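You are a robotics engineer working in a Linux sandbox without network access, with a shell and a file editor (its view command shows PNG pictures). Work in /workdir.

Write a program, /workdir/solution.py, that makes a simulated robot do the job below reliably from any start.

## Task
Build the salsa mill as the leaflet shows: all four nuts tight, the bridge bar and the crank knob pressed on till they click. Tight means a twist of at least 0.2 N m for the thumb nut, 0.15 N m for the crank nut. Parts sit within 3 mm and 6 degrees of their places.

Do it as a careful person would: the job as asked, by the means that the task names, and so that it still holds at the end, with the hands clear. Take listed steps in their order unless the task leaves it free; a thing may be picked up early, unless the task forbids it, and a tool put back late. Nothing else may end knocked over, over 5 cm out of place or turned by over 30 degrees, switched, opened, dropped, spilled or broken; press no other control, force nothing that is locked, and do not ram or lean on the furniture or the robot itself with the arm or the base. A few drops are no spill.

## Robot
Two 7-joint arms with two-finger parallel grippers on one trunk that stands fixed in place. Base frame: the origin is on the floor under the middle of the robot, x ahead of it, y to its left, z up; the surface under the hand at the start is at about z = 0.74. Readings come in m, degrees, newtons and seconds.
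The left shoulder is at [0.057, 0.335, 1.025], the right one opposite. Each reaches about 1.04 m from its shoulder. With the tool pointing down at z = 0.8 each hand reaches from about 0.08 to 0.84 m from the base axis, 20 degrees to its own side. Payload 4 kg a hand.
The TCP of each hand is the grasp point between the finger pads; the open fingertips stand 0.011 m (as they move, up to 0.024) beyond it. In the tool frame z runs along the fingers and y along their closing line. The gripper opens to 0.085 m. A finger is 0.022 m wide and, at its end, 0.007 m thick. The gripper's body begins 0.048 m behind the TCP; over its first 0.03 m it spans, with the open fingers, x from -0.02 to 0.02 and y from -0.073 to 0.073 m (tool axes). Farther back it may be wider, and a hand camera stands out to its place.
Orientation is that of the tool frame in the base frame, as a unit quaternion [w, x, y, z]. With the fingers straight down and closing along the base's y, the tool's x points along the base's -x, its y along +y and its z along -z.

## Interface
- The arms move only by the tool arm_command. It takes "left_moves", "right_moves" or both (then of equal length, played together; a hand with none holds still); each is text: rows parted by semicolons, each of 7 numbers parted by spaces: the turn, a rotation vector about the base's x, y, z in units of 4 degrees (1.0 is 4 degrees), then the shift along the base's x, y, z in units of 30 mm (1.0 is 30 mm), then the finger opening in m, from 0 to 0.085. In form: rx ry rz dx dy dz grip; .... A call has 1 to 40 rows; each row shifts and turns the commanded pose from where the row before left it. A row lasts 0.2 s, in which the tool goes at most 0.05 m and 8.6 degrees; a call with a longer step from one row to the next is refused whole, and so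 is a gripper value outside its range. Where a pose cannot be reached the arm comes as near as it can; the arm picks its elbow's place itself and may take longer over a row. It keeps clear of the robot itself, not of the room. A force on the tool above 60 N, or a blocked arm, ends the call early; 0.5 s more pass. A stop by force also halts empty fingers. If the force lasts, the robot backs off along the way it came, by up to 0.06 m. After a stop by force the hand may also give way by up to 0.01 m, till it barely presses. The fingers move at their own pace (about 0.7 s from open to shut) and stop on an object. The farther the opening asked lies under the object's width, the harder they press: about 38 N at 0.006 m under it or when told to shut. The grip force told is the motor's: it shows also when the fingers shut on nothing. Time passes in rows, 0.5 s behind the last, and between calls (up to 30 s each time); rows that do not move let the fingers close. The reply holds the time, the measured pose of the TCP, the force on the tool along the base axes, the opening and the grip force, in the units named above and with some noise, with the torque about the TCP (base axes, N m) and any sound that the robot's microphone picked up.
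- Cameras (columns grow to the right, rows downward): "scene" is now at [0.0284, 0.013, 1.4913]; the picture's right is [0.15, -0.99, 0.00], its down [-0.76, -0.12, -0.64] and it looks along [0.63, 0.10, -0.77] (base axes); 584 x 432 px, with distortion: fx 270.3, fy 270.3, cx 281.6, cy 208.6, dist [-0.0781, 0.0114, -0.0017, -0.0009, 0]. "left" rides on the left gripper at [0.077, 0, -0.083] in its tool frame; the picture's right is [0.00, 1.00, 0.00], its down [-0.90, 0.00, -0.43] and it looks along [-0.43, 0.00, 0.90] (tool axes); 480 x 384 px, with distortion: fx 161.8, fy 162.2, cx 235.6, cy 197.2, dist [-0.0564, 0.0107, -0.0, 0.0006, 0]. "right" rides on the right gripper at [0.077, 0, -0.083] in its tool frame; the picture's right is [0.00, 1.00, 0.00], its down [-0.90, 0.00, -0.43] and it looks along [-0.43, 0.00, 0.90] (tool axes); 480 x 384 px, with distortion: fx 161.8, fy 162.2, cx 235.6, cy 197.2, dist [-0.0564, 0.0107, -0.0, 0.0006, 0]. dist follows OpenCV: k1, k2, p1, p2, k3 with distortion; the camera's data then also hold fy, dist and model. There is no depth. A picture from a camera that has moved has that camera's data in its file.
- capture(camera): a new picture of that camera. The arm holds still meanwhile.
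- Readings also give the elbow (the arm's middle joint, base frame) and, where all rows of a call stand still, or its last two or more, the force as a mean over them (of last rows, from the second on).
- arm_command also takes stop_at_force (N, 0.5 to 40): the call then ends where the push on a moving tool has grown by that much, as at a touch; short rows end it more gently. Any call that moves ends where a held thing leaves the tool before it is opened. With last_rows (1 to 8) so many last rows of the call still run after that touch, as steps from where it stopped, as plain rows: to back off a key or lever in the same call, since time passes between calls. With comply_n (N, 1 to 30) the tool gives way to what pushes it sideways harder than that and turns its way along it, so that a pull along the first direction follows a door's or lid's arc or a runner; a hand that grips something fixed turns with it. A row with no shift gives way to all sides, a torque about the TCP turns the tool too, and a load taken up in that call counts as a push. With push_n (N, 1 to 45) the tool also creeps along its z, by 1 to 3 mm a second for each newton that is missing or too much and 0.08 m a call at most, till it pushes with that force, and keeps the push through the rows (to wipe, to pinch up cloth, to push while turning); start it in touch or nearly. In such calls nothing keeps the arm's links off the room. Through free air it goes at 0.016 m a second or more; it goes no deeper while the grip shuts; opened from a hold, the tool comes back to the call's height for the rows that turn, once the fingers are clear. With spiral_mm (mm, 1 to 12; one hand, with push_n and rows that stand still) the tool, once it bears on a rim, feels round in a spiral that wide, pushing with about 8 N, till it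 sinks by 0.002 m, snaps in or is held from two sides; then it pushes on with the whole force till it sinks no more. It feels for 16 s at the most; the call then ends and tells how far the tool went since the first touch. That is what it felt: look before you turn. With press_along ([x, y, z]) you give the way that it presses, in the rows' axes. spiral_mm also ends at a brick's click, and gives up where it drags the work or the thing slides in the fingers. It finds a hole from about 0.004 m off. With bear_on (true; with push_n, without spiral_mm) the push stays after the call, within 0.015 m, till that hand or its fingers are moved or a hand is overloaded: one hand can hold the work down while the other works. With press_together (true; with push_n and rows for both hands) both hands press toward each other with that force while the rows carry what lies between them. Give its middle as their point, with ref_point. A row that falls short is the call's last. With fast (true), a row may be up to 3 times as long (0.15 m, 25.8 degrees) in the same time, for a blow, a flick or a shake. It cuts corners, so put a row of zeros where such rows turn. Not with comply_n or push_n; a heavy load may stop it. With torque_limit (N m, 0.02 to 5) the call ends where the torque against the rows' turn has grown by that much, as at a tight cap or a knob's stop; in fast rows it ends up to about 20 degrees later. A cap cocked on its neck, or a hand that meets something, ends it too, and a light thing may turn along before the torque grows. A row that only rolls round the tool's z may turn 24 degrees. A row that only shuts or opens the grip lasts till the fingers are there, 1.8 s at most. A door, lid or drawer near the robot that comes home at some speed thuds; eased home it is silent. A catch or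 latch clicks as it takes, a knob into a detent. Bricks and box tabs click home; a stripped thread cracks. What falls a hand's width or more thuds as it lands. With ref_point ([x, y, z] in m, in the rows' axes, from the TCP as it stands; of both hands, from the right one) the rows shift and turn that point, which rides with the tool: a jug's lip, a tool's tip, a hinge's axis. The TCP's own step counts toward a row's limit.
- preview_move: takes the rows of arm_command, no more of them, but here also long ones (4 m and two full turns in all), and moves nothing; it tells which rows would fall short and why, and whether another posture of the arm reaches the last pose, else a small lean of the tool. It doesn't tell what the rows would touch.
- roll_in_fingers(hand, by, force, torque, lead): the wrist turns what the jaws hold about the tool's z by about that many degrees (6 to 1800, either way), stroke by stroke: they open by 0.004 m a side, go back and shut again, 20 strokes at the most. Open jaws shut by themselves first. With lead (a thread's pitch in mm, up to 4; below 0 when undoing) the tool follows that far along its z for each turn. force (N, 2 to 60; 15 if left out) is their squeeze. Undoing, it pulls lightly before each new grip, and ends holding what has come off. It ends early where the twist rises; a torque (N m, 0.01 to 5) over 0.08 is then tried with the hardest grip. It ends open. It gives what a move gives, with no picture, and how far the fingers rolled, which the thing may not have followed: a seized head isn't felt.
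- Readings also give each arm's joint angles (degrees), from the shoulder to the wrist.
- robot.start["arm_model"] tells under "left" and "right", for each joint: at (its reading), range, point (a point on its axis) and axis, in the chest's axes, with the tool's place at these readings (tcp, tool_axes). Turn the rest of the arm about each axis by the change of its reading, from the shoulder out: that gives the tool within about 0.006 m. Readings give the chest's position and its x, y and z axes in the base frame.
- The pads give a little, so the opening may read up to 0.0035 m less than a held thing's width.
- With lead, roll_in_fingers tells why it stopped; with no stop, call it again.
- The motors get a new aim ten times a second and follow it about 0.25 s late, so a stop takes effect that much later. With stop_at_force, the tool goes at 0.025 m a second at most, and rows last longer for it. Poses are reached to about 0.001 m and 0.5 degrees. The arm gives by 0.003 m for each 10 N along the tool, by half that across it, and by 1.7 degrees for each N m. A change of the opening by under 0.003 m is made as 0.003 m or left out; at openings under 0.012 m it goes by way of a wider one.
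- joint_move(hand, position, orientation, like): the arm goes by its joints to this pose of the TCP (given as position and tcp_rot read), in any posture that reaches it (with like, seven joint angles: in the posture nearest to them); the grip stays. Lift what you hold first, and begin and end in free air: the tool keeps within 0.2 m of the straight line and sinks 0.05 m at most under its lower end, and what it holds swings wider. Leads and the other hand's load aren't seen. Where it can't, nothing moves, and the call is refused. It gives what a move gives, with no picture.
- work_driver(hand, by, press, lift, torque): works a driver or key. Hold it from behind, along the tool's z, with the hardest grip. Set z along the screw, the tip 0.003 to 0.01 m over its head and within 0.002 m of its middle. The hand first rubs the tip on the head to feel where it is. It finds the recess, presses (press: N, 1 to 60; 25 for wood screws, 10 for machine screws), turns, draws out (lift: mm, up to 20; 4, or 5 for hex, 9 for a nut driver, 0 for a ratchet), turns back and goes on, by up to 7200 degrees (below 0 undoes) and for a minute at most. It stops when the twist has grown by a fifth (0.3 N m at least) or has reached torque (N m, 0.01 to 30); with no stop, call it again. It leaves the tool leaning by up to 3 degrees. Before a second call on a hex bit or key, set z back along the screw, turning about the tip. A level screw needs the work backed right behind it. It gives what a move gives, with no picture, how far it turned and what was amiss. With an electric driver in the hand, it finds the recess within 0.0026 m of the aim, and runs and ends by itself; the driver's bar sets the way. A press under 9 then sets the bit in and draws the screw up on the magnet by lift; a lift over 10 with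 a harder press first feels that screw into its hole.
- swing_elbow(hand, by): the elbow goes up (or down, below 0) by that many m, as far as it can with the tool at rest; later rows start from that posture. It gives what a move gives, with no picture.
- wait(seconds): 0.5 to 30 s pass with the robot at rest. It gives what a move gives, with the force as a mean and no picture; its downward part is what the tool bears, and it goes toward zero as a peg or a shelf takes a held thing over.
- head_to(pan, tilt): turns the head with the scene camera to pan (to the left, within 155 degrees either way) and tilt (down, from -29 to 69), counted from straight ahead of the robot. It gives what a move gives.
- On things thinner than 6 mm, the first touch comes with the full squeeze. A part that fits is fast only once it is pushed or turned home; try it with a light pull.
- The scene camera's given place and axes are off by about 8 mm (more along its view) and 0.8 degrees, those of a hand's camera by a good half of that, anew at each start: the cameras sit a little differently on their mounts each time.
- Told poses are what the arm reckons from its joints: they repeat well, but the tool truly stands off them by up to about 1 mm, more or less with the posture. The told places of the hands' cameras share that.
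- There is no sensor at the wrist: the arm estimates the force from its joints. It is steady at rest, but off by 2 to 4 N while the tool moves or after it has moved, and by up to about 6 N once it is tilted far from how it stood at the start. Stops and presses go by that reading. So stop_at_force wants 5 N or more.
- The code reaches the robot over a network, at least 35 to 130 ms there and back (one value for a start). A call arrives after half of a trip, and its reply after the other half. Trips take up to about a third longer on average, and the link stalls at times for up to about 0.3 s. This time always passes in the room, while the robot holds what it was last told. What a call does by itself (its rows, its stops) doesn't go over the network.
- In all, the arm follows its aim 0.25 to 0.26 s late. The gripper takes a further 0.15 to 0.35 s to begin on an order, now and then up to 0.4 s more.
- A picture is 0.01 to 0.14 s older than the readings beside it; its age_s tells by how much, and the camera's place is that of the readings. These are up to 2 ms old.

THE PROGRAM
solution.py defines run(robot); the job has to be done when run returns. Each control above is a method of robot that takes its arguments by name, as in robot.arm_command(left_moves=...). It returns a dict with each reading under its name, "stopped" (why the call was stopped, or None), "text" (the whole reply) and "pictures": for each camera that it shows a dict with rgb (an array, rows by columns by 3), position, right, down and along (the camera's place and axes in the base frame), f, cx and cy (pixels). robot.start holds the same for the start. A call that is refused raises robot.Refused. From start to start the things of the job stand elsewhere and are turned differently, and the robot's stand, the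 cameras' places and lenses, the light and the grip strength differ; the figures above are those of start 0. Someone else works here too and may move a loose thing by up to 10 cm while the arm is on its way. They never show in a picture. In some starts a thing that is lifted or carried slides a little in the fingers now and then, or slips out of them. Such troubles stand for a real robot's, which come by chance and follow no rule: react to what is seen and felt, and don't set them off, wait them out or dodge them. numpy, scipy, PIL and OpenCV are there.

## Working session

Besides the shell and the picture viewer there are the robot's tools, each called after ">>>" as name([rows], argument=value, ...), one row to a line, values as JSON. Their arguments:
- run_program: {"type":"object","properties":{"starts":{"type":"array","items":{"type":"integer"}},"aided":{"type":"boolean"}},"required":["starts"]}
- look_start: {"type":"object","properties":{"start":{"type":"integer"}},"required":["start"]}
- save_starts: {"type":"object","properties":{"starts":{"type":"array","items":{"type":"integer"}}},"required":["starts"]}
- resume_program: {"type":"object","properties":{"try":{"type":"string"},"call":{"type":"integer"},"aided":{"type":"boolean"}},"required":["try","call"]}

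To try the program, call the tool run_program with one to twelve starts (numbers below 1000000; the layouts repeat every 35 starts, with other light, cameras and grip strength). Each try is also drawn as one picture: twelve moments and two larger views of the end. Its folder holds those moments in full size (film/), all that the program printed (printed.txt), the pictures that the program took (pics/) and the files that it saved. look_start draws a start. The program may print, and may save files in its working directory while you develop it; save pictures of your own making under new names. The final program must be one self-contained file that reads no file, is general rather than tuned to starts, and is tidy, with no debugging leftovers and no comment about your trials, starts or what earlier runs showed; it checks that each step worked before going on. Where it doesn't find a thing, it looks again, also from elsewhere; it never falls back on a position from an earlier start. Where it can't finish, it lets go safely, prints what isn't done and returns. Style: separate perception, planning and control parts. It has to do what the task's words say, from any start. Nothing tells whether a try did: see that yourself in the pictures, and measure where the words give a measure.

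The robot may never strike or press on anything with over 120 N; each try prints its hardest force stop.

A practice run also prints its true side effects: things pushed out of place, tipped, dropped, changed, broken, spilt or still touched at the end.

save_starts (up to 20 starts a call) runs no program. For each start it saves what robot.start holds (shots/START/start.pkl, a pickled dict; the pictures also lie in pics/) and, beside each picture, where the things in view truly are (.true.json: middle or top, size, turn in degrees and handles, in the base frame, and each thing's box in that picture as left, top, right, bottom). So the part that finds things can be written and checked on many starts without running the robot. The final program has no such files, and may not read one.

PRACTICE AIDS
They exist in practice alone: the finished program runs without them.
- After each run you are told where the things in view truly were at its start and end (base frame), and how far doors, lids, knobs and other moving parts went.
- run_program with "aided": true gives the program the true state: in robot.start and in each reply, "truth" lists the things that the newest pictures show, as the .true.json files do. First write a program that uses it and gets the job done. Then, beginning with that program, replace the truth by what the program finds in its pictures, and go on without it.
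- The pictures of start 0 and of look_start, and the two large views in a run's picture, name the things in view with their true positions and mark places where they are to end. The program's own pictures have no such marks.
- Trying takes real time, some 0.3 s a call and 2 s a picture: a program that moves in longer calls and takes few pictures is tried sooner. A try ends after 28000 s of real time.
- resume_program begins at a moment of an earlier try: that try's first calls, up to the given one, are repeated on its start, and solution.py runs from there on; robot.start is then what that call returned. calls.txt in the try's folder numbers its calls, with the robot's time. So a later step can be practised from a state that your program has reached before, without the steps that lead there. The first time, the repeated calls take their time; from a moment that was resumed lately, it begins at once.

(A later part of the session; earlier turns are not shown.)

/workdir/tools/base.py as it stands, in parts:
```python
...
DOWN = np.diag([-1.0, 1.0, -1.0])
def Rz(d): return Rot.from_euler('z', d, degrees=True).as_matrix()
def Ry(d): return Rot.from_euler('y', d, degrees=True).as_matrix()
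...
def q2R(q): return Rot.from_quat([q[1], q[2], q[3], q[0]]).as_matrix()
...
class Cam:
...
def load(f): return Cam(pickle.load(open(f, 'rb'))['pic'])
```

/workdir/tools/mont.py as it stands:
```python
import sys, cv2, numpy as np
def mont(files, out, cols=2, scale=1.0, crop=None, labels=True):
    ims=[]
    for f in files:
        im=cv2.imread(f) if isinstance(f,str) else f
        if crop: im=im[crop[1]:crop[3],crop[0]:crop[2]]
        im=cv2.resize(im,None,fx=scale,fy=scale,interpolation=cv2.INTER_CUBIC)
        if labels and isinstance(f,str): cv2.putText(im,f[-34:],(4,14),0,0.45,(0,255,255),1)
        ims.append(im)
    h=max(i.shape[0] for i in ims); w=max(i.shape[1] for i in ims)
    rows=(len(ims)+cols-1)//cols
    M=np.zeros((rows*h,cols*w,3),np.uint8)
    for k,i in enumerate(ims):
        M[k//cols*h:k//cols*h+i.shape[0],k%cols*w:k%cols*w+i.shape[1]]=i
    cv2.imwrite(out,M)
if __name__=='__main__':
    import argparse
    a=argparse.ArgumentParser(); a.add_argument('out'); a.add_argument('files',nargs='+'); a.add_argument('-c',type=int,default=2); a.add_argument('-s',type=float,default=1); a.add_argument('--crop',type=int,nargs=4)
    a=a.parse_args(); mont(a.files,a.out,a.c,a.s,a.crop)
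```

>>> run_program(starts=[4], aided=true)

```text
start 4: the program ran to its end; ended at 187 s after 167 calls; force stops 0; side effects: none; picture: runs/005_start4/film.png
truly, at the start (base frame, m): mill base middle [0.525, 0.135, 0.814], turned -90.0 degrees; catch bowl middle [0.38, 0.414, 0.781], turned -121.0 degrees; mill leg middle [0.652, 0.299, 0.802], turned -110.0 degrees; mill leg middle [0.596, 0.319, 0.802], turned -110.0 degrees; mill leg middle [0.539, 0.339, 0.802], turned -110.0 degrees; carrier ring middle [0.646, 0.487, 0.772], turned -110.0 degrees; hopper middle [0.567, -0.116, 0.789], turned -91.0 degrees; sieve disc middle [0.424, -0.065, 0.765], turned -91.0 degrees; paddle rotor middle [0.509, -0.38, 0.751], turned 38.0 degrees; coil spring middle [0.41, -0.265, 0.763], turned -167.0 degrees; crank arm middle [0.327, -0.256, 0.78], turned -91.0 degrees; thumb nut middle [0.566, 0.387, 0.76], turned -19.0 degrees; thumb nut middle [0.646, 0.355, 0.76], turned -148.0 degrees; thumb nut middle [0.47, 0.489, 0.76], turned 27.0 degrees; bridge bar middle [0.33, -0.102, 0.768], turned -91.0 degrees; crank nut middle [0.372, -0.217, 0.76], turned -13.0 degrees
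truly, at the end (base frame, m): mill base middle [0.525, 0.135, 0.814], turned -90.0 degrees; catch bowl middle [0.38, 0.414, 0.781], turned -121.0 degrees; mill leg middle [0.652, 0.299, 0.802], turned -110.0 degrees; mill leg middle [0.596, 0.319, 0.802], turned -110.0 degrees; mill leg middle [0.539, 0.339, 0.802], turned -110.0 degrees; carrier ring middle [0.646, 0.487, 0.772], turned -110.0 degrees; hopper middle [0.567, -0.116, 0.789], turned -91.0 degrees; sieve disc middle [0.424, -0.065, 0.765], turned -91.0 degrees; paddle rotor middle [0.509, -0.38, 0.751], turned 38.0 degrees; coil spring middle [0.41, -0.265, 0.763], turned -167.0 degrees; crank arm middle [0.327, -0.256, 0.78], turned -91.0 degrees; thumb nut middle [0.566, 0.387, 0.76], turned -19.0 degrees; thumb nut middle [0.646, 0.355, 0.76], turned -148.0 degrees; thumb nut middle [0.47, 0.489, 0.76], turned 27.0 degrees; bridge bar middle [0.33, -0.102, 0.768], turned -91.0 degrees; crank nut middle [0.372, -0.217, 0.76], turned -13.0 degrees
hop0 [ 0.6175 -0.117   0.8588] 0.0014 None
hop1 [ 0.5742 -0.1011  0.8959] 0.0219 None
hop2 [ 0.5734 -0.1015  0.8998] 0.0348 None
hop3 [ 0.543  -0.1018  0.8882] 0.0009 None
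disc0 [ 0.4758 -0.0643  0.799 ] 0.0011 None
disc1 [ 0.4352 -0.0344  0.8184] 0.0005 None
disc2 [ 0.4322 -0.0442  0.899 ] 0.063 None
disc3 [ 0.4214 -0.064   0.8398] 0.0007 None
rot0 [ 0.5605 -0.3801  0.7851] 0.0008 None
rot1 [ 0.5274 -0.356   0.8964] 0.0924 None
rot2 [ 0.525  -0.3543  0.8995] 0.0793 None
rot3 [ 0.5078 -0.3791  0.8273] 0.0014 None
spr0 [ 0.4621 -0.2357  0.7976] 0.0009 None
spr1 [ 0.4207 -0.2045  0.8173] 0.0009 None
spr2 [ 0.4169 -0.2107  0.8987] 0.0658 None
spr3 [ 0.4078 -0.2332  0.8377] 0.0008 None
bar0 [ 0.3821 -0.1019  0.8092] 0.0014 None
bar1 [ 0.3396 -0.0743  0.8262] 0.0008 None
bar2 [ 0.3351 -0.0895  0.9002] 0.0556 None
bar3 [ 0.3252 -0.1016  0.8475] 0.0027 None
arm0 [ 0.3793 -0.2563  0.8157] 0.001 None
arm1 [ 0.3377 -0.2257  0.8324] 0.0011 None
arm2 [ 0.3321 -0.2369  0.9005] 0.0497 None
arm3 [ 0.3282 -0.2497  0.8993] 0.0447 None
base0 [0.576 0.135 0.935] 0.0011 None
base1 [0.5234 0.139  0.9438] 0.0005 None
base2 [0.5246 0.1413 0.9496] 0.0605 None
base3 [0.4505 0.1348 0.9427] 0.0002 None
ring0 [0.6773 0.4593 0.9299] 0.1038 None
ring1 [0.6703 0.4578 0.9342] 0.0883 None
ring2 [0.6682 0.4567 0.9477] 0.0924 None
ring3 [0.6177 0.487  0.8617] 0.001 None
bowl0 [0.4317 0.415  0.8309] 0.001 None
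bowl1 [0.3884 0.3886 0.8931] 0.0451 None
bowl2 [0.3863 0.3874 0.9498] 0.0895 None
bowl3 [0.3612 0.4129 0.9488] 0.0835 None
leg0 [0.5908 0.3388 0.8818] 0.0003 None
leg1 [0.5566 0.3158 0.9468] 0.0476 None
leg2 [0.5542 0.3149 0.9491] 0.0405 None
leg3 [0.5253 0.339  0.9194] 0.0011 None
nut0 [0.5219 0.4891 0.7939] 0.001 None
nut1 [0.4984 0.47   0.9455] 0.1336 None
nut2 [0.4973 0.4689 0.9494] 0.1188 None
nut3 [0.4612 0.4889 0.8344] 0.0004 None
```

```bash
cd /workdir; cat > tools/show.py <<'EOF'
import sys; sys.path.insert(0,'/workdir/tools')
from base import *
from mont import mont
import argparse
a=argparse.ArgumentParser(); a.add_argument('run'); a.add_argument('names',nargs='+'); a.add_argument('-c',type=int,default=3); a.add_argument('-s',type=float,default=2); a.add_argument('--crop',type=int,nargs=4,default=[100,40,380,290]); a.add_argument('-g',type=float,default=1.25); a.add_argument('--flip',action='store_true')
a=a.parse_args()
import glob
run=glob.glob(f'/workdir/runs/{a.run}*')[0]
ims=[]
for n in a.names:
    f=f'{run}/{n}.pkl'
    im=load(f).rgb[:,:,::-1] if os.path.exists(f) else cv2.imread(f'{run}/pics/{n}.png')
    im=cv2.convertScaleAbs(im[a.crop[1]:a.crop[3],a.crop[0]:a.crop[2]].copy(),alpha=a.g)
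    if a.flip: im=im[::-1,::-1].copy()
    im=cv2.resize(im,None,fx=a.s,fy=a.s,interpolation=cv2.INTER_CUBIC); cv2.putText(im,n,(4,16),0,0.6,(0,255,255),2); ims.append(im)
mont(ims,'/workdir/view/m.png',a.c,1)
EOF
python3 tools/show.py 005 hop0 hop3 base0 base3 ring3 bowl0 -s 2.2 --crop 90 30 390 300 --flip
```

```text
(no output)
```

View /workdir/view/m.png

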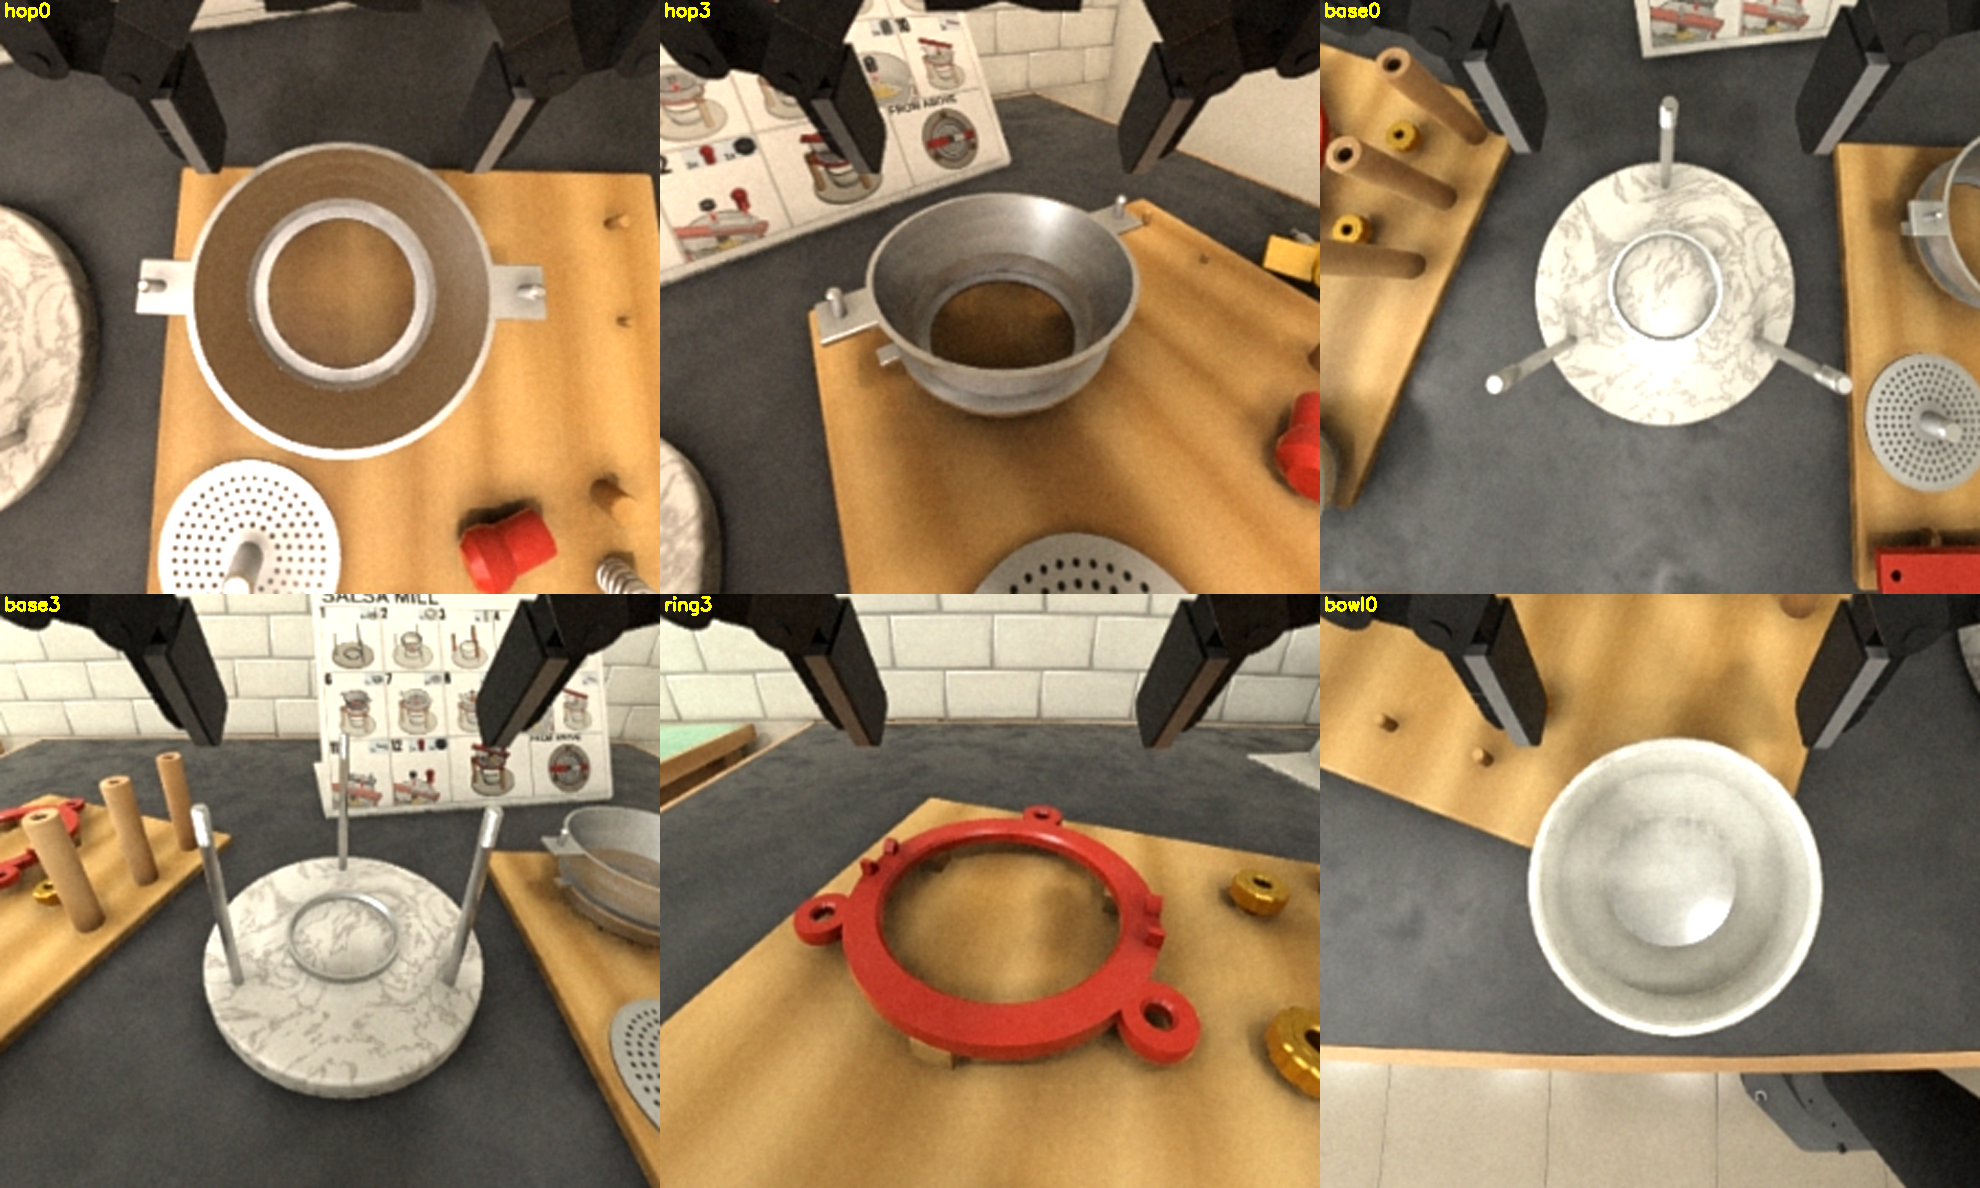

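```bash
cd /workdir; python3 tools/show.py 005 disc3 rot0 rot3 spr0 spr3 bar0 arm0 arm1 leg0 nut0 nut3 bar3 -s 2.4 -c 4 --crop 135 80 335 260 --flip
```

```text
(no output)
```

View /workdir/view/m.png

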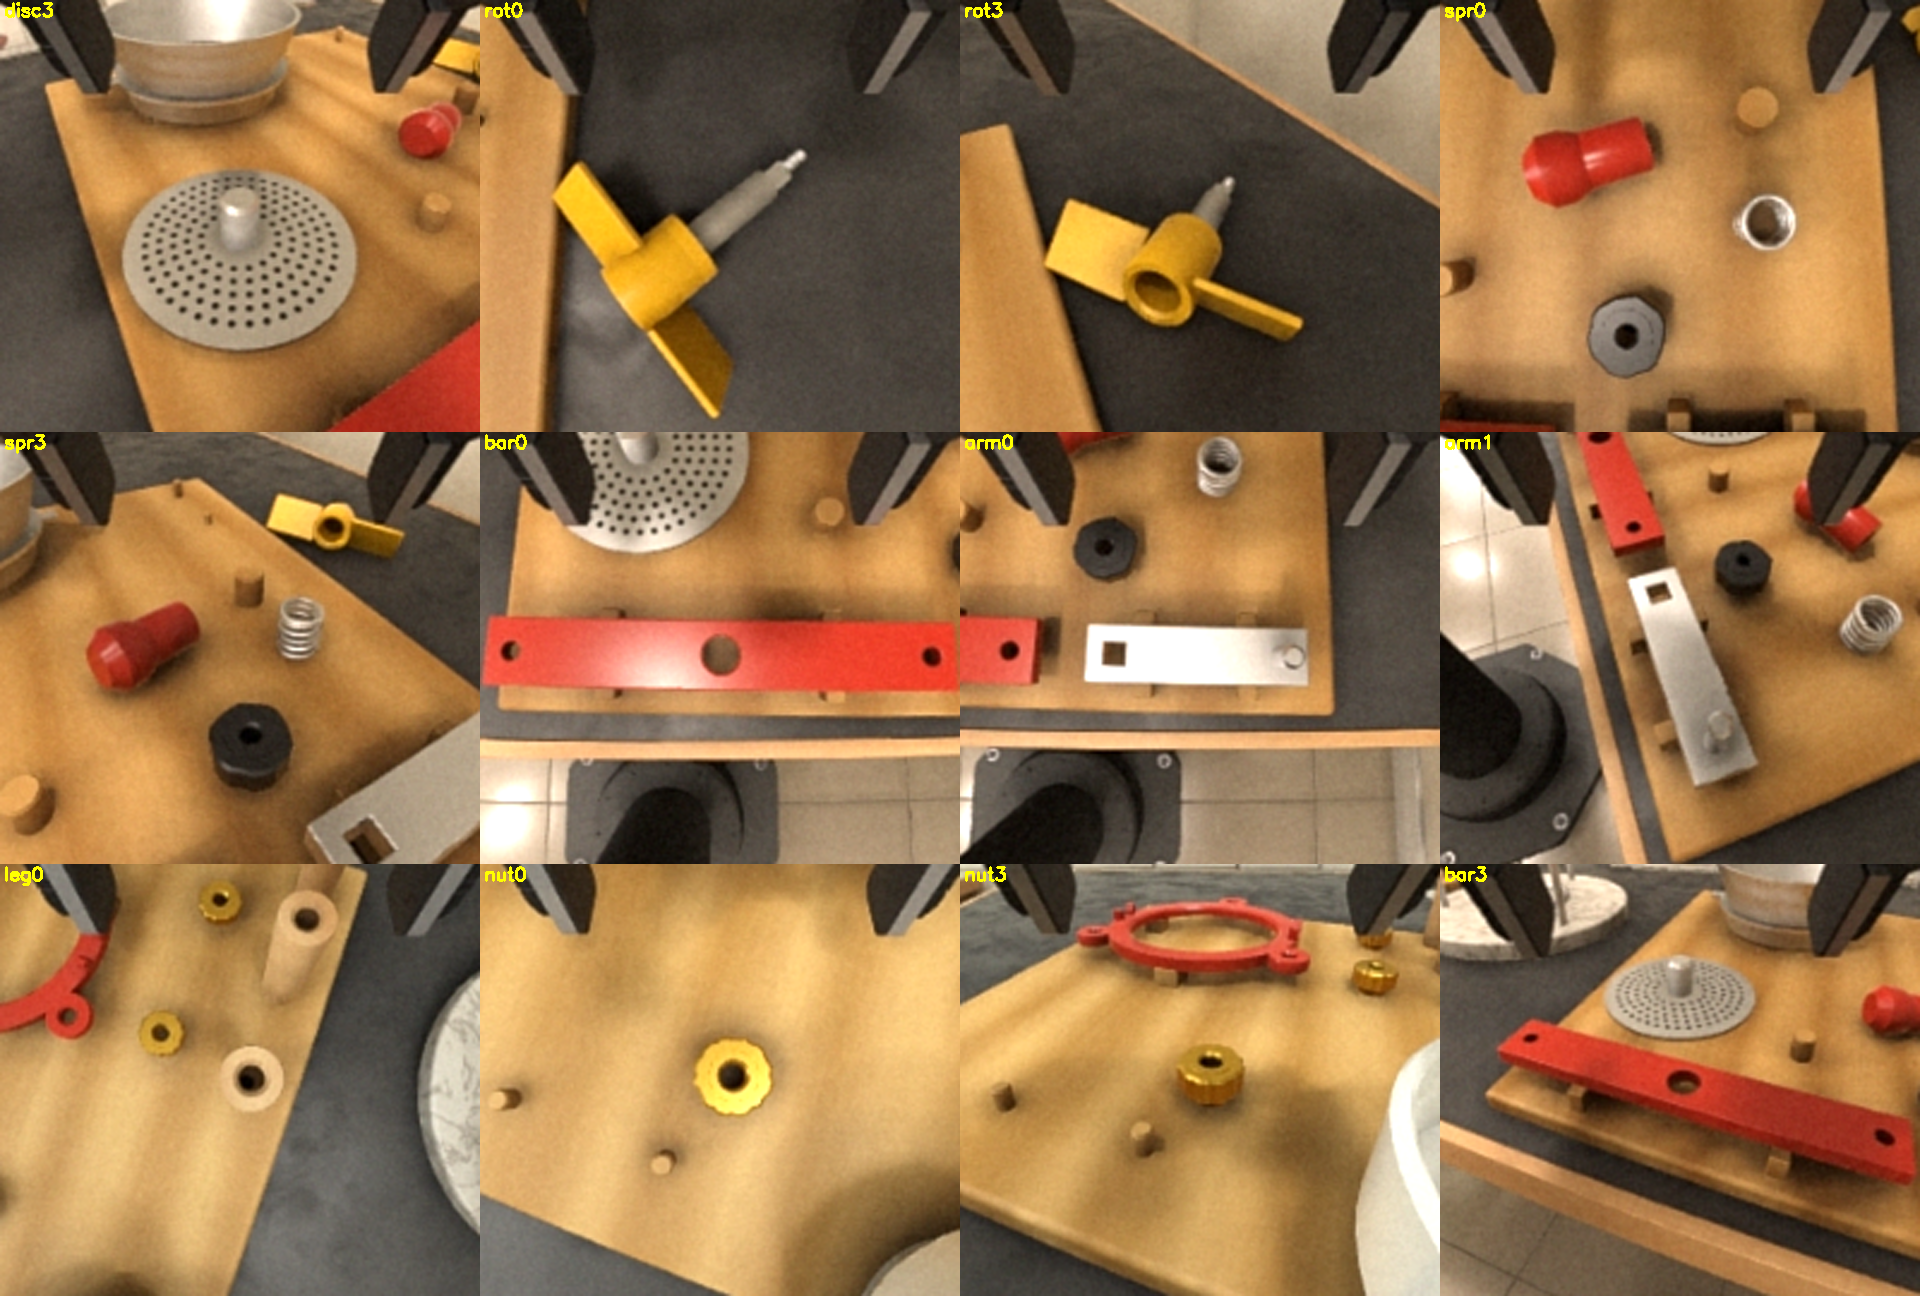

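View /workdir/runs/005_start4/film.png

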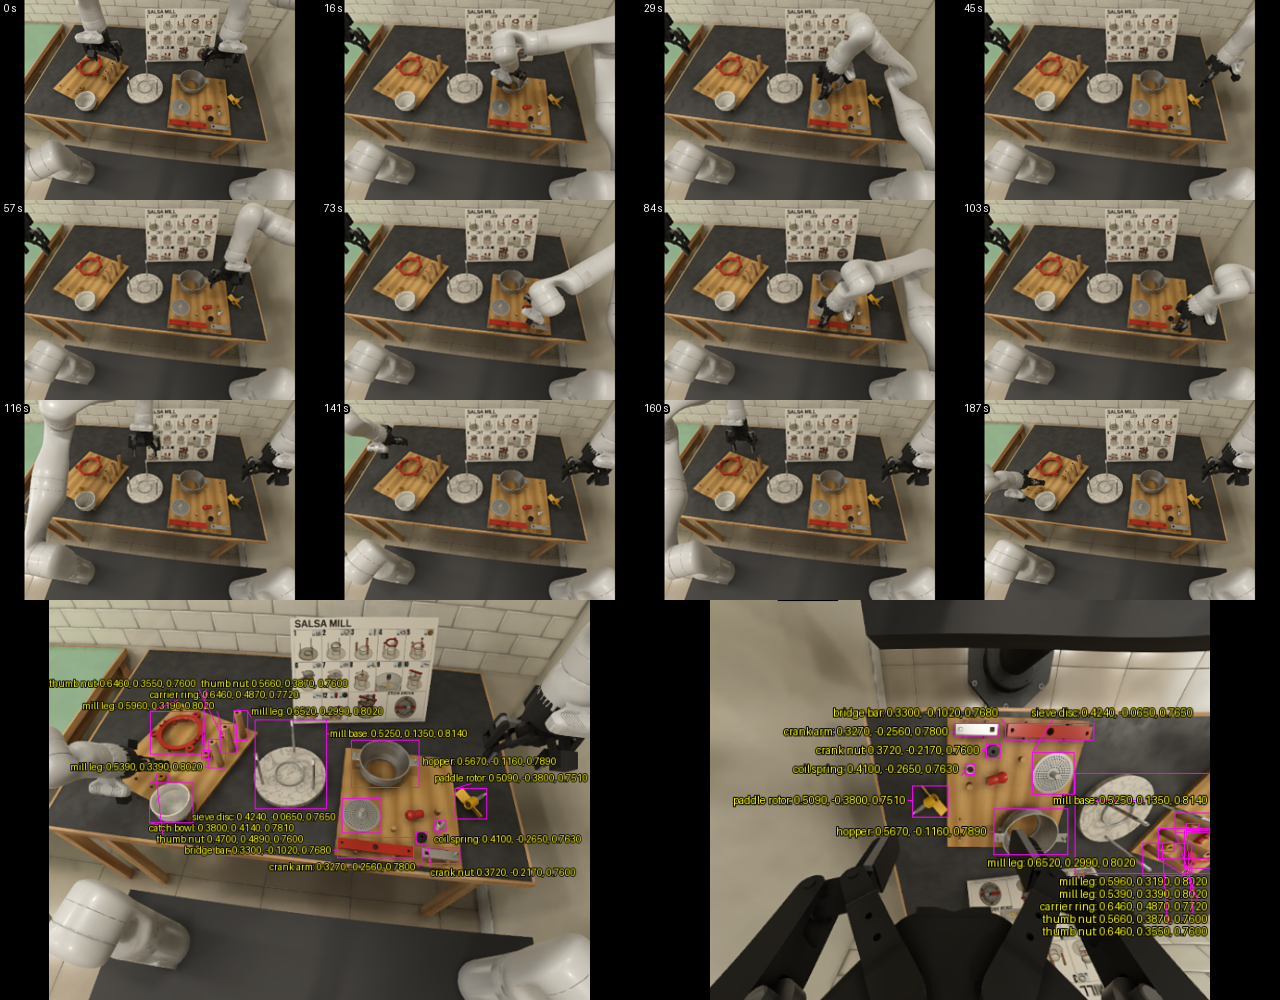

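```bash
cd /workdir; python3 - <<'EOF'
import json,glob,pickle,numpy as np
for s in range(20):
    d={}
    for c in ['scene','left','right']:
        for t in json.load(open(f'/workdir/shots/{s}/pics/000_{c}.true.json'))['things']:
            d[t['name']]=t
    st=pickle.load(open(f'/workdir/shots/{s}/start.pkl','rb'))
    print(s,' '.join(f"{n.split()[-1]}:{d[n]['yaw']:.0f}" for n in ('mill base','carrier ring','hopper','bridge bar','crank arm','paddle rotor')), st['left_position'], st['right_position'], st['left_tcp_rot'], st['right_tcp_rot'], st['left_joint angles'][6], st['right_joint angles'][6], st['pictures']['left']['f'], st['pictures']['right']['f'],st['pictures']['left']['rgb'].shape[:2], st['pictures']['scene']['f'], d.get('crank knob',{}).get('size',''))
EOF
```

```text
0 base:-81 ring:-90 hopper:-93 bar:-93 arm:-93 rotor:-166 [0.4927, 0.3011, 1.0692] [0.4493, -0.099, 1.0895] [0.0, 0.0, 1.0, 0.0] [0.0, 0.0, 1.0, 0.0] 158.5 142.3 161.8 161.8 (384, 480) 270.3 
1 base:-84 ring:-86 hopper:-95 bar:-90 arm:-90 rotor:82 [0.499, 0.2147, 1.0435] [0.5222, -0.1511, 0.9904] [0.0, 0.0, 1.0, 0.0] [-0.001, 0.001, 1.0, 0.0] 151.9 143.3 161.8 161.8 (384, 480) 333.3 
2 base:84 ring:-98 hopper:96 bar:-91 arm:-91 rotor:-176 [0.5052, 0.372, 1.0897] [0.5292, -0.1204, 1.0119] [0.002, 0.0, 1.0, 0.0] [0.0, -0.001, 1.0, 0.001] -152.5 140.0 161.8 161.8 (384, 480) 313.9 
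3 base:-95 ring:-95 hopper:22 bar:-92 arm:-92 rotor:-3 [0.505, 0.1998, 1.0156] [0.4843, -0.247, 1.0216] [0.001, 0.0, 1.0, 0.0] [0.0, 0.001, 1.0, 0.0] 147.8 139.8 161.8 161.8 (384, 480) 283.2 
4 base:-90 ring:-110 hopper:-91 bar:-91 arm:-91 rotor:38 [0.4691, 0.2731, 1.013] [0.5106, -0.1857, 0.9877] [0.0, -0.001, 1.0, 0.0] [0.0, 0.0, 1.0, 0.0] 141.4 141.0 161.8 161.8 (384, 480) 346.6 
5 base:-88 ring:-74 hopper:-88 bar:-88 arm:-88 rotor:-48 [0.4723, 0.2684, 1.0562] [0.5277, -0.1295, 0.9961] [0.0, 0.001, 1.0, 0.0] [0.0, 0.0, 1.0, 0.002] 154.6 139.8 161.8 161.8 (384, 480) 325.7 
6 base:-90 ring:-75 hopper:-90 bar:-90 arm:-90 rotor:-135 [0.508, 0.4252, 1.0078] [0.3751, -0.0279, 1.045] [0.001, 0.0, 1.0, 0.0] [0.0, 0.001, 1.0, 0.0] -138.7 134.6 161.8 161.8 (384, 480) 268.0 
7 base:-90 ring:-90 hopper:-86 bar:-88 arm:-88 rotor:174 [0.4811, 0.253, 1.0626] [0.4301, -0.163, 1.089] [0.0, 0.0, 1.0, 0.0] [0.001, 0.0, 1.0, 0.0] 163.6 143.4 161.8 161.8 (384, 480) 270.1 
8 base:-83 ring:-94 hopper:-90 bar:-90 arm:-90 rotor:14 [0.536, 0.3455, 1.0059] [0.4529, -0.0745, 1.0442] [0.001, 0.0, 1.0, 0.0] [0.0, -0.001, 1.0, 0.0] -152.5 141.2 161.8 161.8 (384, 480) 297.6 
9 base:-95 ring:-88 hopper:171 bar:-90 arm:-90 rotor:-108 [0.5241, 0.3444, 1.0213] [0.45, -0.0963, 1.055] [0.0, 0.0, 1.0, 0.001] [0.001, 0.0, 1.0, 0.001] -151.2 140.8 161.8 161.8 (384, 480) 320.3 
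10 base:-93 ring:-100 hopper:-90 bar:-90 arm:-90 rotor:-41 [0.5191, 0.1596, 1.0007] [0.5039, -0.2031, 1.0133] [0.0, 0.001, 1.0, 0.0] [-0.001, 0.0, 1.0, 0.0] 143.0 140.7 161.8 161.8 (384, 480) 312.2 
11 base:-89 ring:-85 hopper:-5 bar:-91 arm:-91 rotor:26 [0.4952, 0.2224, 1.0607] [0.4234, -0.1818, 1.076] [0.0, 0.0, 1.0, 0.0] [0.001, -0.003, 1.0, 0.0] 159.3 145.2 161.8 161.8 (384, 480) 264.9 
12 base:-90 ring:-90 hopper:-98 bar:-98 arm:-98 rotor:161 [0.5101, 0.1883, 1.0071] [0.4258, -0.1733, 1.0853] [0.0, 0.0, 1.0, 0.0] [0.001, 0.0, 1.0, 0.0] 149.4 144.8 161.8 161.8 (384, 480) 322.7 
13 base:-91 ring:-98 hopper:-90 bar:-90 arm:-90 rotor:-155 [0.4177, 0.1904, 1.0736] [0.4385, -0.1394, 1.0629] [-0.001, 0.001, 1.0, 0.0] [0.001, 0.001, 1.0, 0.001] 154.2 141.1 161.8 161.8 (384, 480) 342.7 [0.028, 0.028, 0.044]
14 base:-89 ring:-105 hopper:-177 bar:-90 arm:-90 rotor:-25 [0.5061, 0.1988, 1.0381] [0.4114, -0.2058, 1.0875] [0.0, -0.001, 1.0, 0.0] [0.001, 0.0, 1.0, 0.0] 150.2 139.1 161.8 161.8 (384, 480) 334.3 
15 base:-92 ring:-102 hopper:-92 bar:-92 arm:-92 rotor:128 [0.4333, 0.1545, 1.0927] [0.4783, -0.2586, 1.0248] [0.0, 0.0, 1.0, 0.0] [0.001, 0.0, 1.0, 0.0] 145.3 134.9 161.8 161.8 (384, 480) 275.7 
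16 base:-3 ring:-91 hopper:95 bar:-89 arm:-89 rotor:-89 [0.5231, 0.1448, 1.0188] [0.5046, -0.2022, 1.0315] [0.0, 0.0, 1.0, 0.0] [0.0, 0.0, 1.0, 0.0] 143.2 141.5 161.8 161.8 (384, 480) 324.9 
17 base:-84 ring:-95 hopper:-90 bar:-90 arm:-90 rotor:-1 [0.4266, 0.1718, 1.0789] [0.4991, -0.2145, 1.0157] [0.0, 0.0, 1.0, 0.0] [0.0, 0.0, 1.0, 0.0] 144.4 142.3 161.8 161.8 (384, 480) 269.3 
18 base:176 ring:-91 hopper:-90 bar:-90 arm:-90 rotor:-65 [0.5373, 0.0813, 0.9887] [0.4603, -0.2894, 1.0593] [0.0, 0.0, 1.0, 0.0] [0.0, 0.001, 1.0, -0.001] 139.9 139.6 161.8 161.8 (384, 480) 280.8 
19 base:-90 ring:-86 hopper:170 bar:-93 arm:-93 rotor:98 [0.5366, 0.3243, 0.9851] [0.5076, -0.1949, 1.0299] [0.0, 0.0, 1.0, 0.0] [0.001, 0.001, 1.0, 0.001] 153.7 145.1 161.8 161.8 (384, 480) 315.3 
```

```bash
cd /workdir; cat > tools/dev.py <<'EOF'
def wrap(a, m=360.0): return (a+m/2) % m-m/2
def unit(v): v = np.asarray(v, float); return v/np.linalg.norm(v)
def swing_twist(R):
    z = R[:, 2]; ax = np.cross([0, 0, -1.0], z); s = np.linalg.norm(ax)
    sw = ax/s*np.arctan2(s, -z[2]) if s > 1e-9 else np.zeros(3)
    Y = Rot.from_rotvec(-sw).as_matrix() @ R @ DOWN
    return sw, np.degrees(np.arctan2(Y[1, 0], Y[0, 0]))
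def from_st(sw, yaw): return Rot.from_rotvec(sw).as_matrix() @ Rz(yaw) @ DOWN
SH = {'left': np.array([0.057, 0.335, 1.025]), 'right': np.array([0.057, -0.335, 1.025])}
class Dev:
    def __init__(s, robot):
        s.r = robot; s.last = robot.start; s.log = []
        s.grip = {h: min(0.085, robot.start[h+'_gripper_width']) for h in ('left', 'right')}
    def call(s, name, **kw):
        r = getattr(s.r, name)(**kw)
        if 'left_position' in r:
            s.last = r; s.log.append((name, kw, {k: v for k, v in r.items() if k != 'pictures'}))
        return r
    def save(s): pickle.dump(s.log, open('log.pkl', 'wb'))
    def pose(s, h): return np.array(s.last[h+'_position']), q2R(s.last[h+'_tcp_rot'])
    def say(s, tag, h):
        L = s.last
        extra = [l for l in L['text'].split('\n') if not l.startswith(('left_', 'right_', 't:', 'chest', 'head', 'left joints allow', 'right joints allow'))]
        print(f"[{tag}] t={L['t']:.0f} p={np.array(L[h+'_position'])} F={np.array(L[h+'_wrist_force'])} T={np.array(L[h+'_torque'])} w={L[h+'_gripper_width']} gf={L[h+'_gripper_force']}", extra if extra else '')
    def az(s, h, p, R):
        w = p-0.31*R[:, 2]-SH[h]; return np.degrees(np.arctan2(w[1], w[0]))
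    def rows(s, h, way, step=0.04, turn=7.5):
        p0, R0 = s.pose(h); q7 = s.last[h+'_joint angles'][6]*(1 if h == 'right' else -1)
        sw0, y0 = swing_twist(R0); psi = y0-s.az(h, p0, R0)-180; psi = q7+wrap(psi-q7)
        out = []
        for p, R in way:
            p = np.array(p, float); sw, y = swing_twist(R)
            dy = wrap(y-y0); new = psi+dy-wrap(s.az(h, p, R)-s.az(h, p0, R0))
            if abs(dy) > 3 and abs(new) > 180: dy -= 360*np.sign(new); new -= 360*np.sign(new)
            n = max(1, int(np.ceil(max(np.linalg.norm(p-p0)/step, (abs(dy)+np.degrees(np.linalg.norm(sw-sw0)))/turn))))
            Rp = R0
            for i in range(1, n+1):
                Ri = from_st(sw0+(sw-sw0)*i/n, y0+dy*i/n)
                out.append([*(np.degrees(Rot.from_matrix(Ri @ Rp.T).as_rotvec())/4), *((p-p0)/n/0.03)]); Rp = Ri
            p0, R0, sw0, y0, psi = p, R, sw, y0+dy, new
        return out
    def text(s, h, rows): return '; '.join(' '.join(f'{v:.5f}' for v in [*r, s.grip[h]]) for r in rows)
    def play(s, h, rows, tag=None, **kw):
        while rows:
            s.call('arm_command', **{h+'_moves': s.text(h, rows[:40])}, **kw); rows = rows[40:]
            if s.last['stopped']: break
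        if tag: s.say(tag, h)
        return s.last
    def move(s, h, p=None, R=None, grip=None, step=0.04, turn=7.5, tail=0, tag=None, **kw):
        p0, R0 = s.pose(h)
        if grip is not None: s.grip[h] = grip
        return s.play(h, s.rows(h, [(p0 if p is None else p, R0 if R is None else R)], step, turn)+[[0]*6]*tail, tag, **kw)
    def rel(s, h, d, **kw): return s.move(h, s.pose(h)[0]+np.array(d), **kw)
    def jaw(s, h, w, tag=None):
        s.grip[h] = w; return s.play(h, [[0]*6], tag)
    def goto(s, h, p, R, safe=0.98, tag=None):
        p0, R0 = s.pose(h); p = np.array(p, float)
        way = [([p0[0], p0[1], safe], R0)] if p0[2] < safe-0.002 else []
        way += [([p[0], p[1], max(safe, p[2])], R)]
        if p[2] < safe: way += [(p, R)]
        return s.play(h, s.rows(h, way), tag)
    def shot(s, cam, name=None):
        r = s.r.capture(camera=cam); p = r['pictures'][cam]
        if name: pickle.dump({'pic': p, 'r': {k: v for k, v in s.last.items() if k != 'pictures'}, 'truth': r.get('truth')}, open(name+'.pkl', 'wb'))
        s.truth = r.get('truth')
        return Cam(p)
    def view(s, h, P, yaw, pitch, dist, up=10, name=None, safe=0.98):
        R = Rz(yaw) @ Ry(-pitch) @ DOWN
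        a = np.radians(25.5-up)
        p = np.array(P)-R @ (np.array([-np.sin(a), 0, np.cos(a)])*dist+np.array([0.077, 0, -0.083]))
        s.goto(h, p, R, safe)
        e = np.linalg.norm(s.pose(h)[0]-p)
        if e > 0.003: s.say(f'{name} short {e:.3f}', h)
        return s.shot(h, name)
EOF
cat > exp.py <<'EOF'
def run(robot):
    d = Dev(robot)
    T = {}
    for t in robot.start['truth']: T.setdefault(t['name'], []).append(t)
    c = lambda n, i=0: np.array(T[n][i]['centre'])
    r = robot.preview_move(right_moves='0 0 0 10 0 0 0.085; 0 0 20 0 0 0 0.085'); print({k: v for k, v in r.items() if k != 'truth'})
    r = robot.preview_move(right_moves='0 0 0 1 0 0 0.085; 0 0 -20 0 0 0 0.085'); print({k: v for k, v in r.items() if k != 'truth'})
    d.move('left', [0.3, 0.55, 1.1])
    for nm, P, dist in (('hop', c('hopper'), 0.17), ('disc', c('sieve disc'), 0.135), ('rot', c('paddle rotor'), 0.135), ('spr', c('coil spring')+[0.03,0.03,0], 0.135), ('bar', c('bridge bar'), 0.14), ('arm', c('crank arm'), 0.135)):
        vs = [(0, -15), (-80, -5), (-160, -10), (-250, -5)]
        if nm in ('hop', 'rot'): vs += [(-300, 25), (-20, 28)]
        for k, (yaw, pitch) in enumerate(vs):
            d.view('right', P, yaw, pitch, dist+(0.02 if pitch > 20 else 0), up=10, name=f'{nm}{k}', safe=0.87)
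    d.goto('right', [0.35, -0.4, 1.05], Rz(-90) @ DOWN)
    for nm, P, dist in (('base', c('mill base'), 0.21), ('ring', c('carrier ring'), 0.17), ('bowl', c('catch bowl'), 0.15), ('leg', c('mill leg', 2)+[0,0,0.04], 0.14), ('nut', c('thumb nut', 2), 0.135)):
        vs = [(20, 0), (90, -5), (170, -20), (250, -5), (320, 25)]
        for k, (yaw, pitch) in enumerate(vs):
            d.view('left', P, yaw, pitch, dist+(0.02 if pitch > 20 else 0), up=10, name=f'{nm}{k}', safe=0.92)
    d.goto('left', [0.45, 0.13, 1.05], Rz(270) @ Ry(-65) @ DOWN, tag='L')
    k = 0
    for yaw, ws in ((-90, (0.085, 0.04, 0.0)), (-180, (0.0, 0.02, 0.04, 0.06, 0.085)), (-270, (0.085, 0.02))):
        d.goto('right', [0.45, -0.10, 0.97], Rz(yaw) @ DOWN, safe=0.9)
        for w in ws:
            d.jaw('right', w); d.shot('left', f'g{k}'); d.shot('right', f'own{k}'); k += 1
    d.save()
EOF
cat tools/base.py tools/dev.py exp.py > solution.py
```

```text
(no output)
```

>>> run_program(starts=[4], aided=true)

```text
start 4: the program ran to its end; ended at 306 s after 151 calls; force stops 0; side effects: none; picture: runs/006_start4/film.png
truly, at the start (base frame, m): mill base middle [0.525, 0.135, 0.814], turned -90.0 degrees; catch bowl middle [0.38, 0.414, 0.781], turned -121.0 degrees; mill leg middle [0.652, 0.299, 0.802], turned -110.0 degrees; mill leg middle [0.596, 0.319, 0.802], turned -110.0 degrees; mill leg middle [0.539, 0.339, 0.802], turned -110.0 degrees; carrier ring middle [0.646, 0.487, 0.772], turned -110.0 degrees; hopper middle [0.567, -0.116, 0.789], turned -91.0 degrees; sieve disc middle [0.424, -0.065, 0.765], turned -91.0 degrees; paddle rotor middle [0.509, -0.38, 0.751], turned 38.0 degrees; coil spring middle [0.41, -0.265, 0.763], turned -167.0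 degrees; crank arm middle [0.327, -0.256, 0.78], turned -91.0 degrees; thumb nut middle [0.566, 0.387, 0.76], turned -19.0 degrees; thumb nut middle [0.646, 0.355, 0.76], turned -148.0 degrees; thumb nut middle [0.47, 0.489, 0.76], turned 27.0 degrees; bridge bar middle [0.33, -0.102, 0.768], turned -91.0 degrees; crank nut middle [0.372, -0.217, 0.76], turned -13.0 degrees
truly, at the end (base frame, m): mill base middle [0.525, 0.135, 0.814], turned -90.0 degrees; catch bowl middle [0.403, 0.432, 0.781], turned -90.0 degrees; mill leg middle [0.652, 0.299, 0.802], turned -110.0 degrees; mill leg middle [0.596, 0.319, 0.802], turned -110.0 degrees; mill leg middle [0.539, 0.339, 0.802], turned -110.0 degrees; carrier ring middle [0.646, 0.486, 0.772], turned -110.0 degrees; hopper middle [0.567, -0.116, 0.789], turned -91.0 degrees; sieve disc middle [0.424, -0.065, 0.765], turned -91.0 degrees; paddle rotor middle [0.509, -0.38, 0.751], turned 38.0 degrees; coil spring middle [0.41, -0.265, 0.763], turned -167.0 degrees; crank arm middle [0.327, -0.256, 0.78], turned -91.0 degrees; thumb nut middle [0.566, 0.387, 0.76], turned -19.0 degrees; thumb nut middle [0.646, 0.355, 0.76], turned -148.0 degrees; thumb nut middle [0.47, 0.489, 0.76], turned 27.0 degrees; bridge bar middle [0.33, -0.102, 0.768], turned -91.0 degrees; crank nut middle [0.372, -0.217, 0.76], turned -13.0 degrees
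{'stopped': None, 'text': 'right hand would fall short: row 1, 2 (row 1: joint 4 at its end (1 is at the shoulder); short by 0.082 m and 0.0 degrees; no clear posture reaches the last pose from here; it does with the tool turned by [-5.0, -30.0, 0.0] degrees about the base axes)', 'right hand would fall short': 'row 1, 2 (row 1: joint 4 at its end (1 is at the shoulder); short by 0.082 m and 0.0 degrees; no clear posture reaches the last pose from here; it does with the tool turned by [-5.0, -30.0, 0.0] degrees about the base axes)', 'pictures': {}}
{'stopped': None, 'text': 'every row is in reach', 'every row is in reach': '', 'pictures': {}}
[arm2 short 0.052] t=140 p=[ 0.283  -0.2724  0.8714] F=[ 0.5 -0.2 -1.9] T=[ 0.07 -0.03  0.06] w=0.0853 gf=0.1 ['right hand out of reach, approached as far as the arm can: row 16 (row 16: joint 4 at its end (1 is at the shoulder); short by 0.027 m and 0.0 degrees)']
[bowl2 short 0.041] t=214 p=[0.3252 0.4248 0.867 ] F=[-1.5 -0.6 -0.8] T=[-0.13 -0.14 -0.04] w=0.0853 gf=0.0 ['left hand out of reach, approached as far as the arm can: row 19 (row 19: joint 4 at its end (1 is at the shoulder); short by 0.009 m and 0.0 degrees)']
[nut3 short 0.012] t=273 p=[0.4559 0.4531 0.8139] F=[-3.5  8.7 19.8] T=[ 0.28  0.51 -0.54] w=0.0865 gf=4.0 
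[nut4 short 0.012] t=278 p=[0.471  0.4811 0.8243] F=[-2.4 -2.  -2.3] T=[ 0.14 -0.53  0.21] w=0.0853 gf=0.1 
[L] t=282 p=[0.4503 0.1293 1.0499] F=[-3.2 -1.8  0.3] T=[ 0.12 -0.28  0.44] w=0.0853 gf=0.1
```

```bash
cd /workdir; python3 tools/show.py 006 g0 g2 g3 g5 g7 g9 -s 1.9 -c 3 --crop 70 20 410 360 -g 2.0
```

```text
(no output)
```

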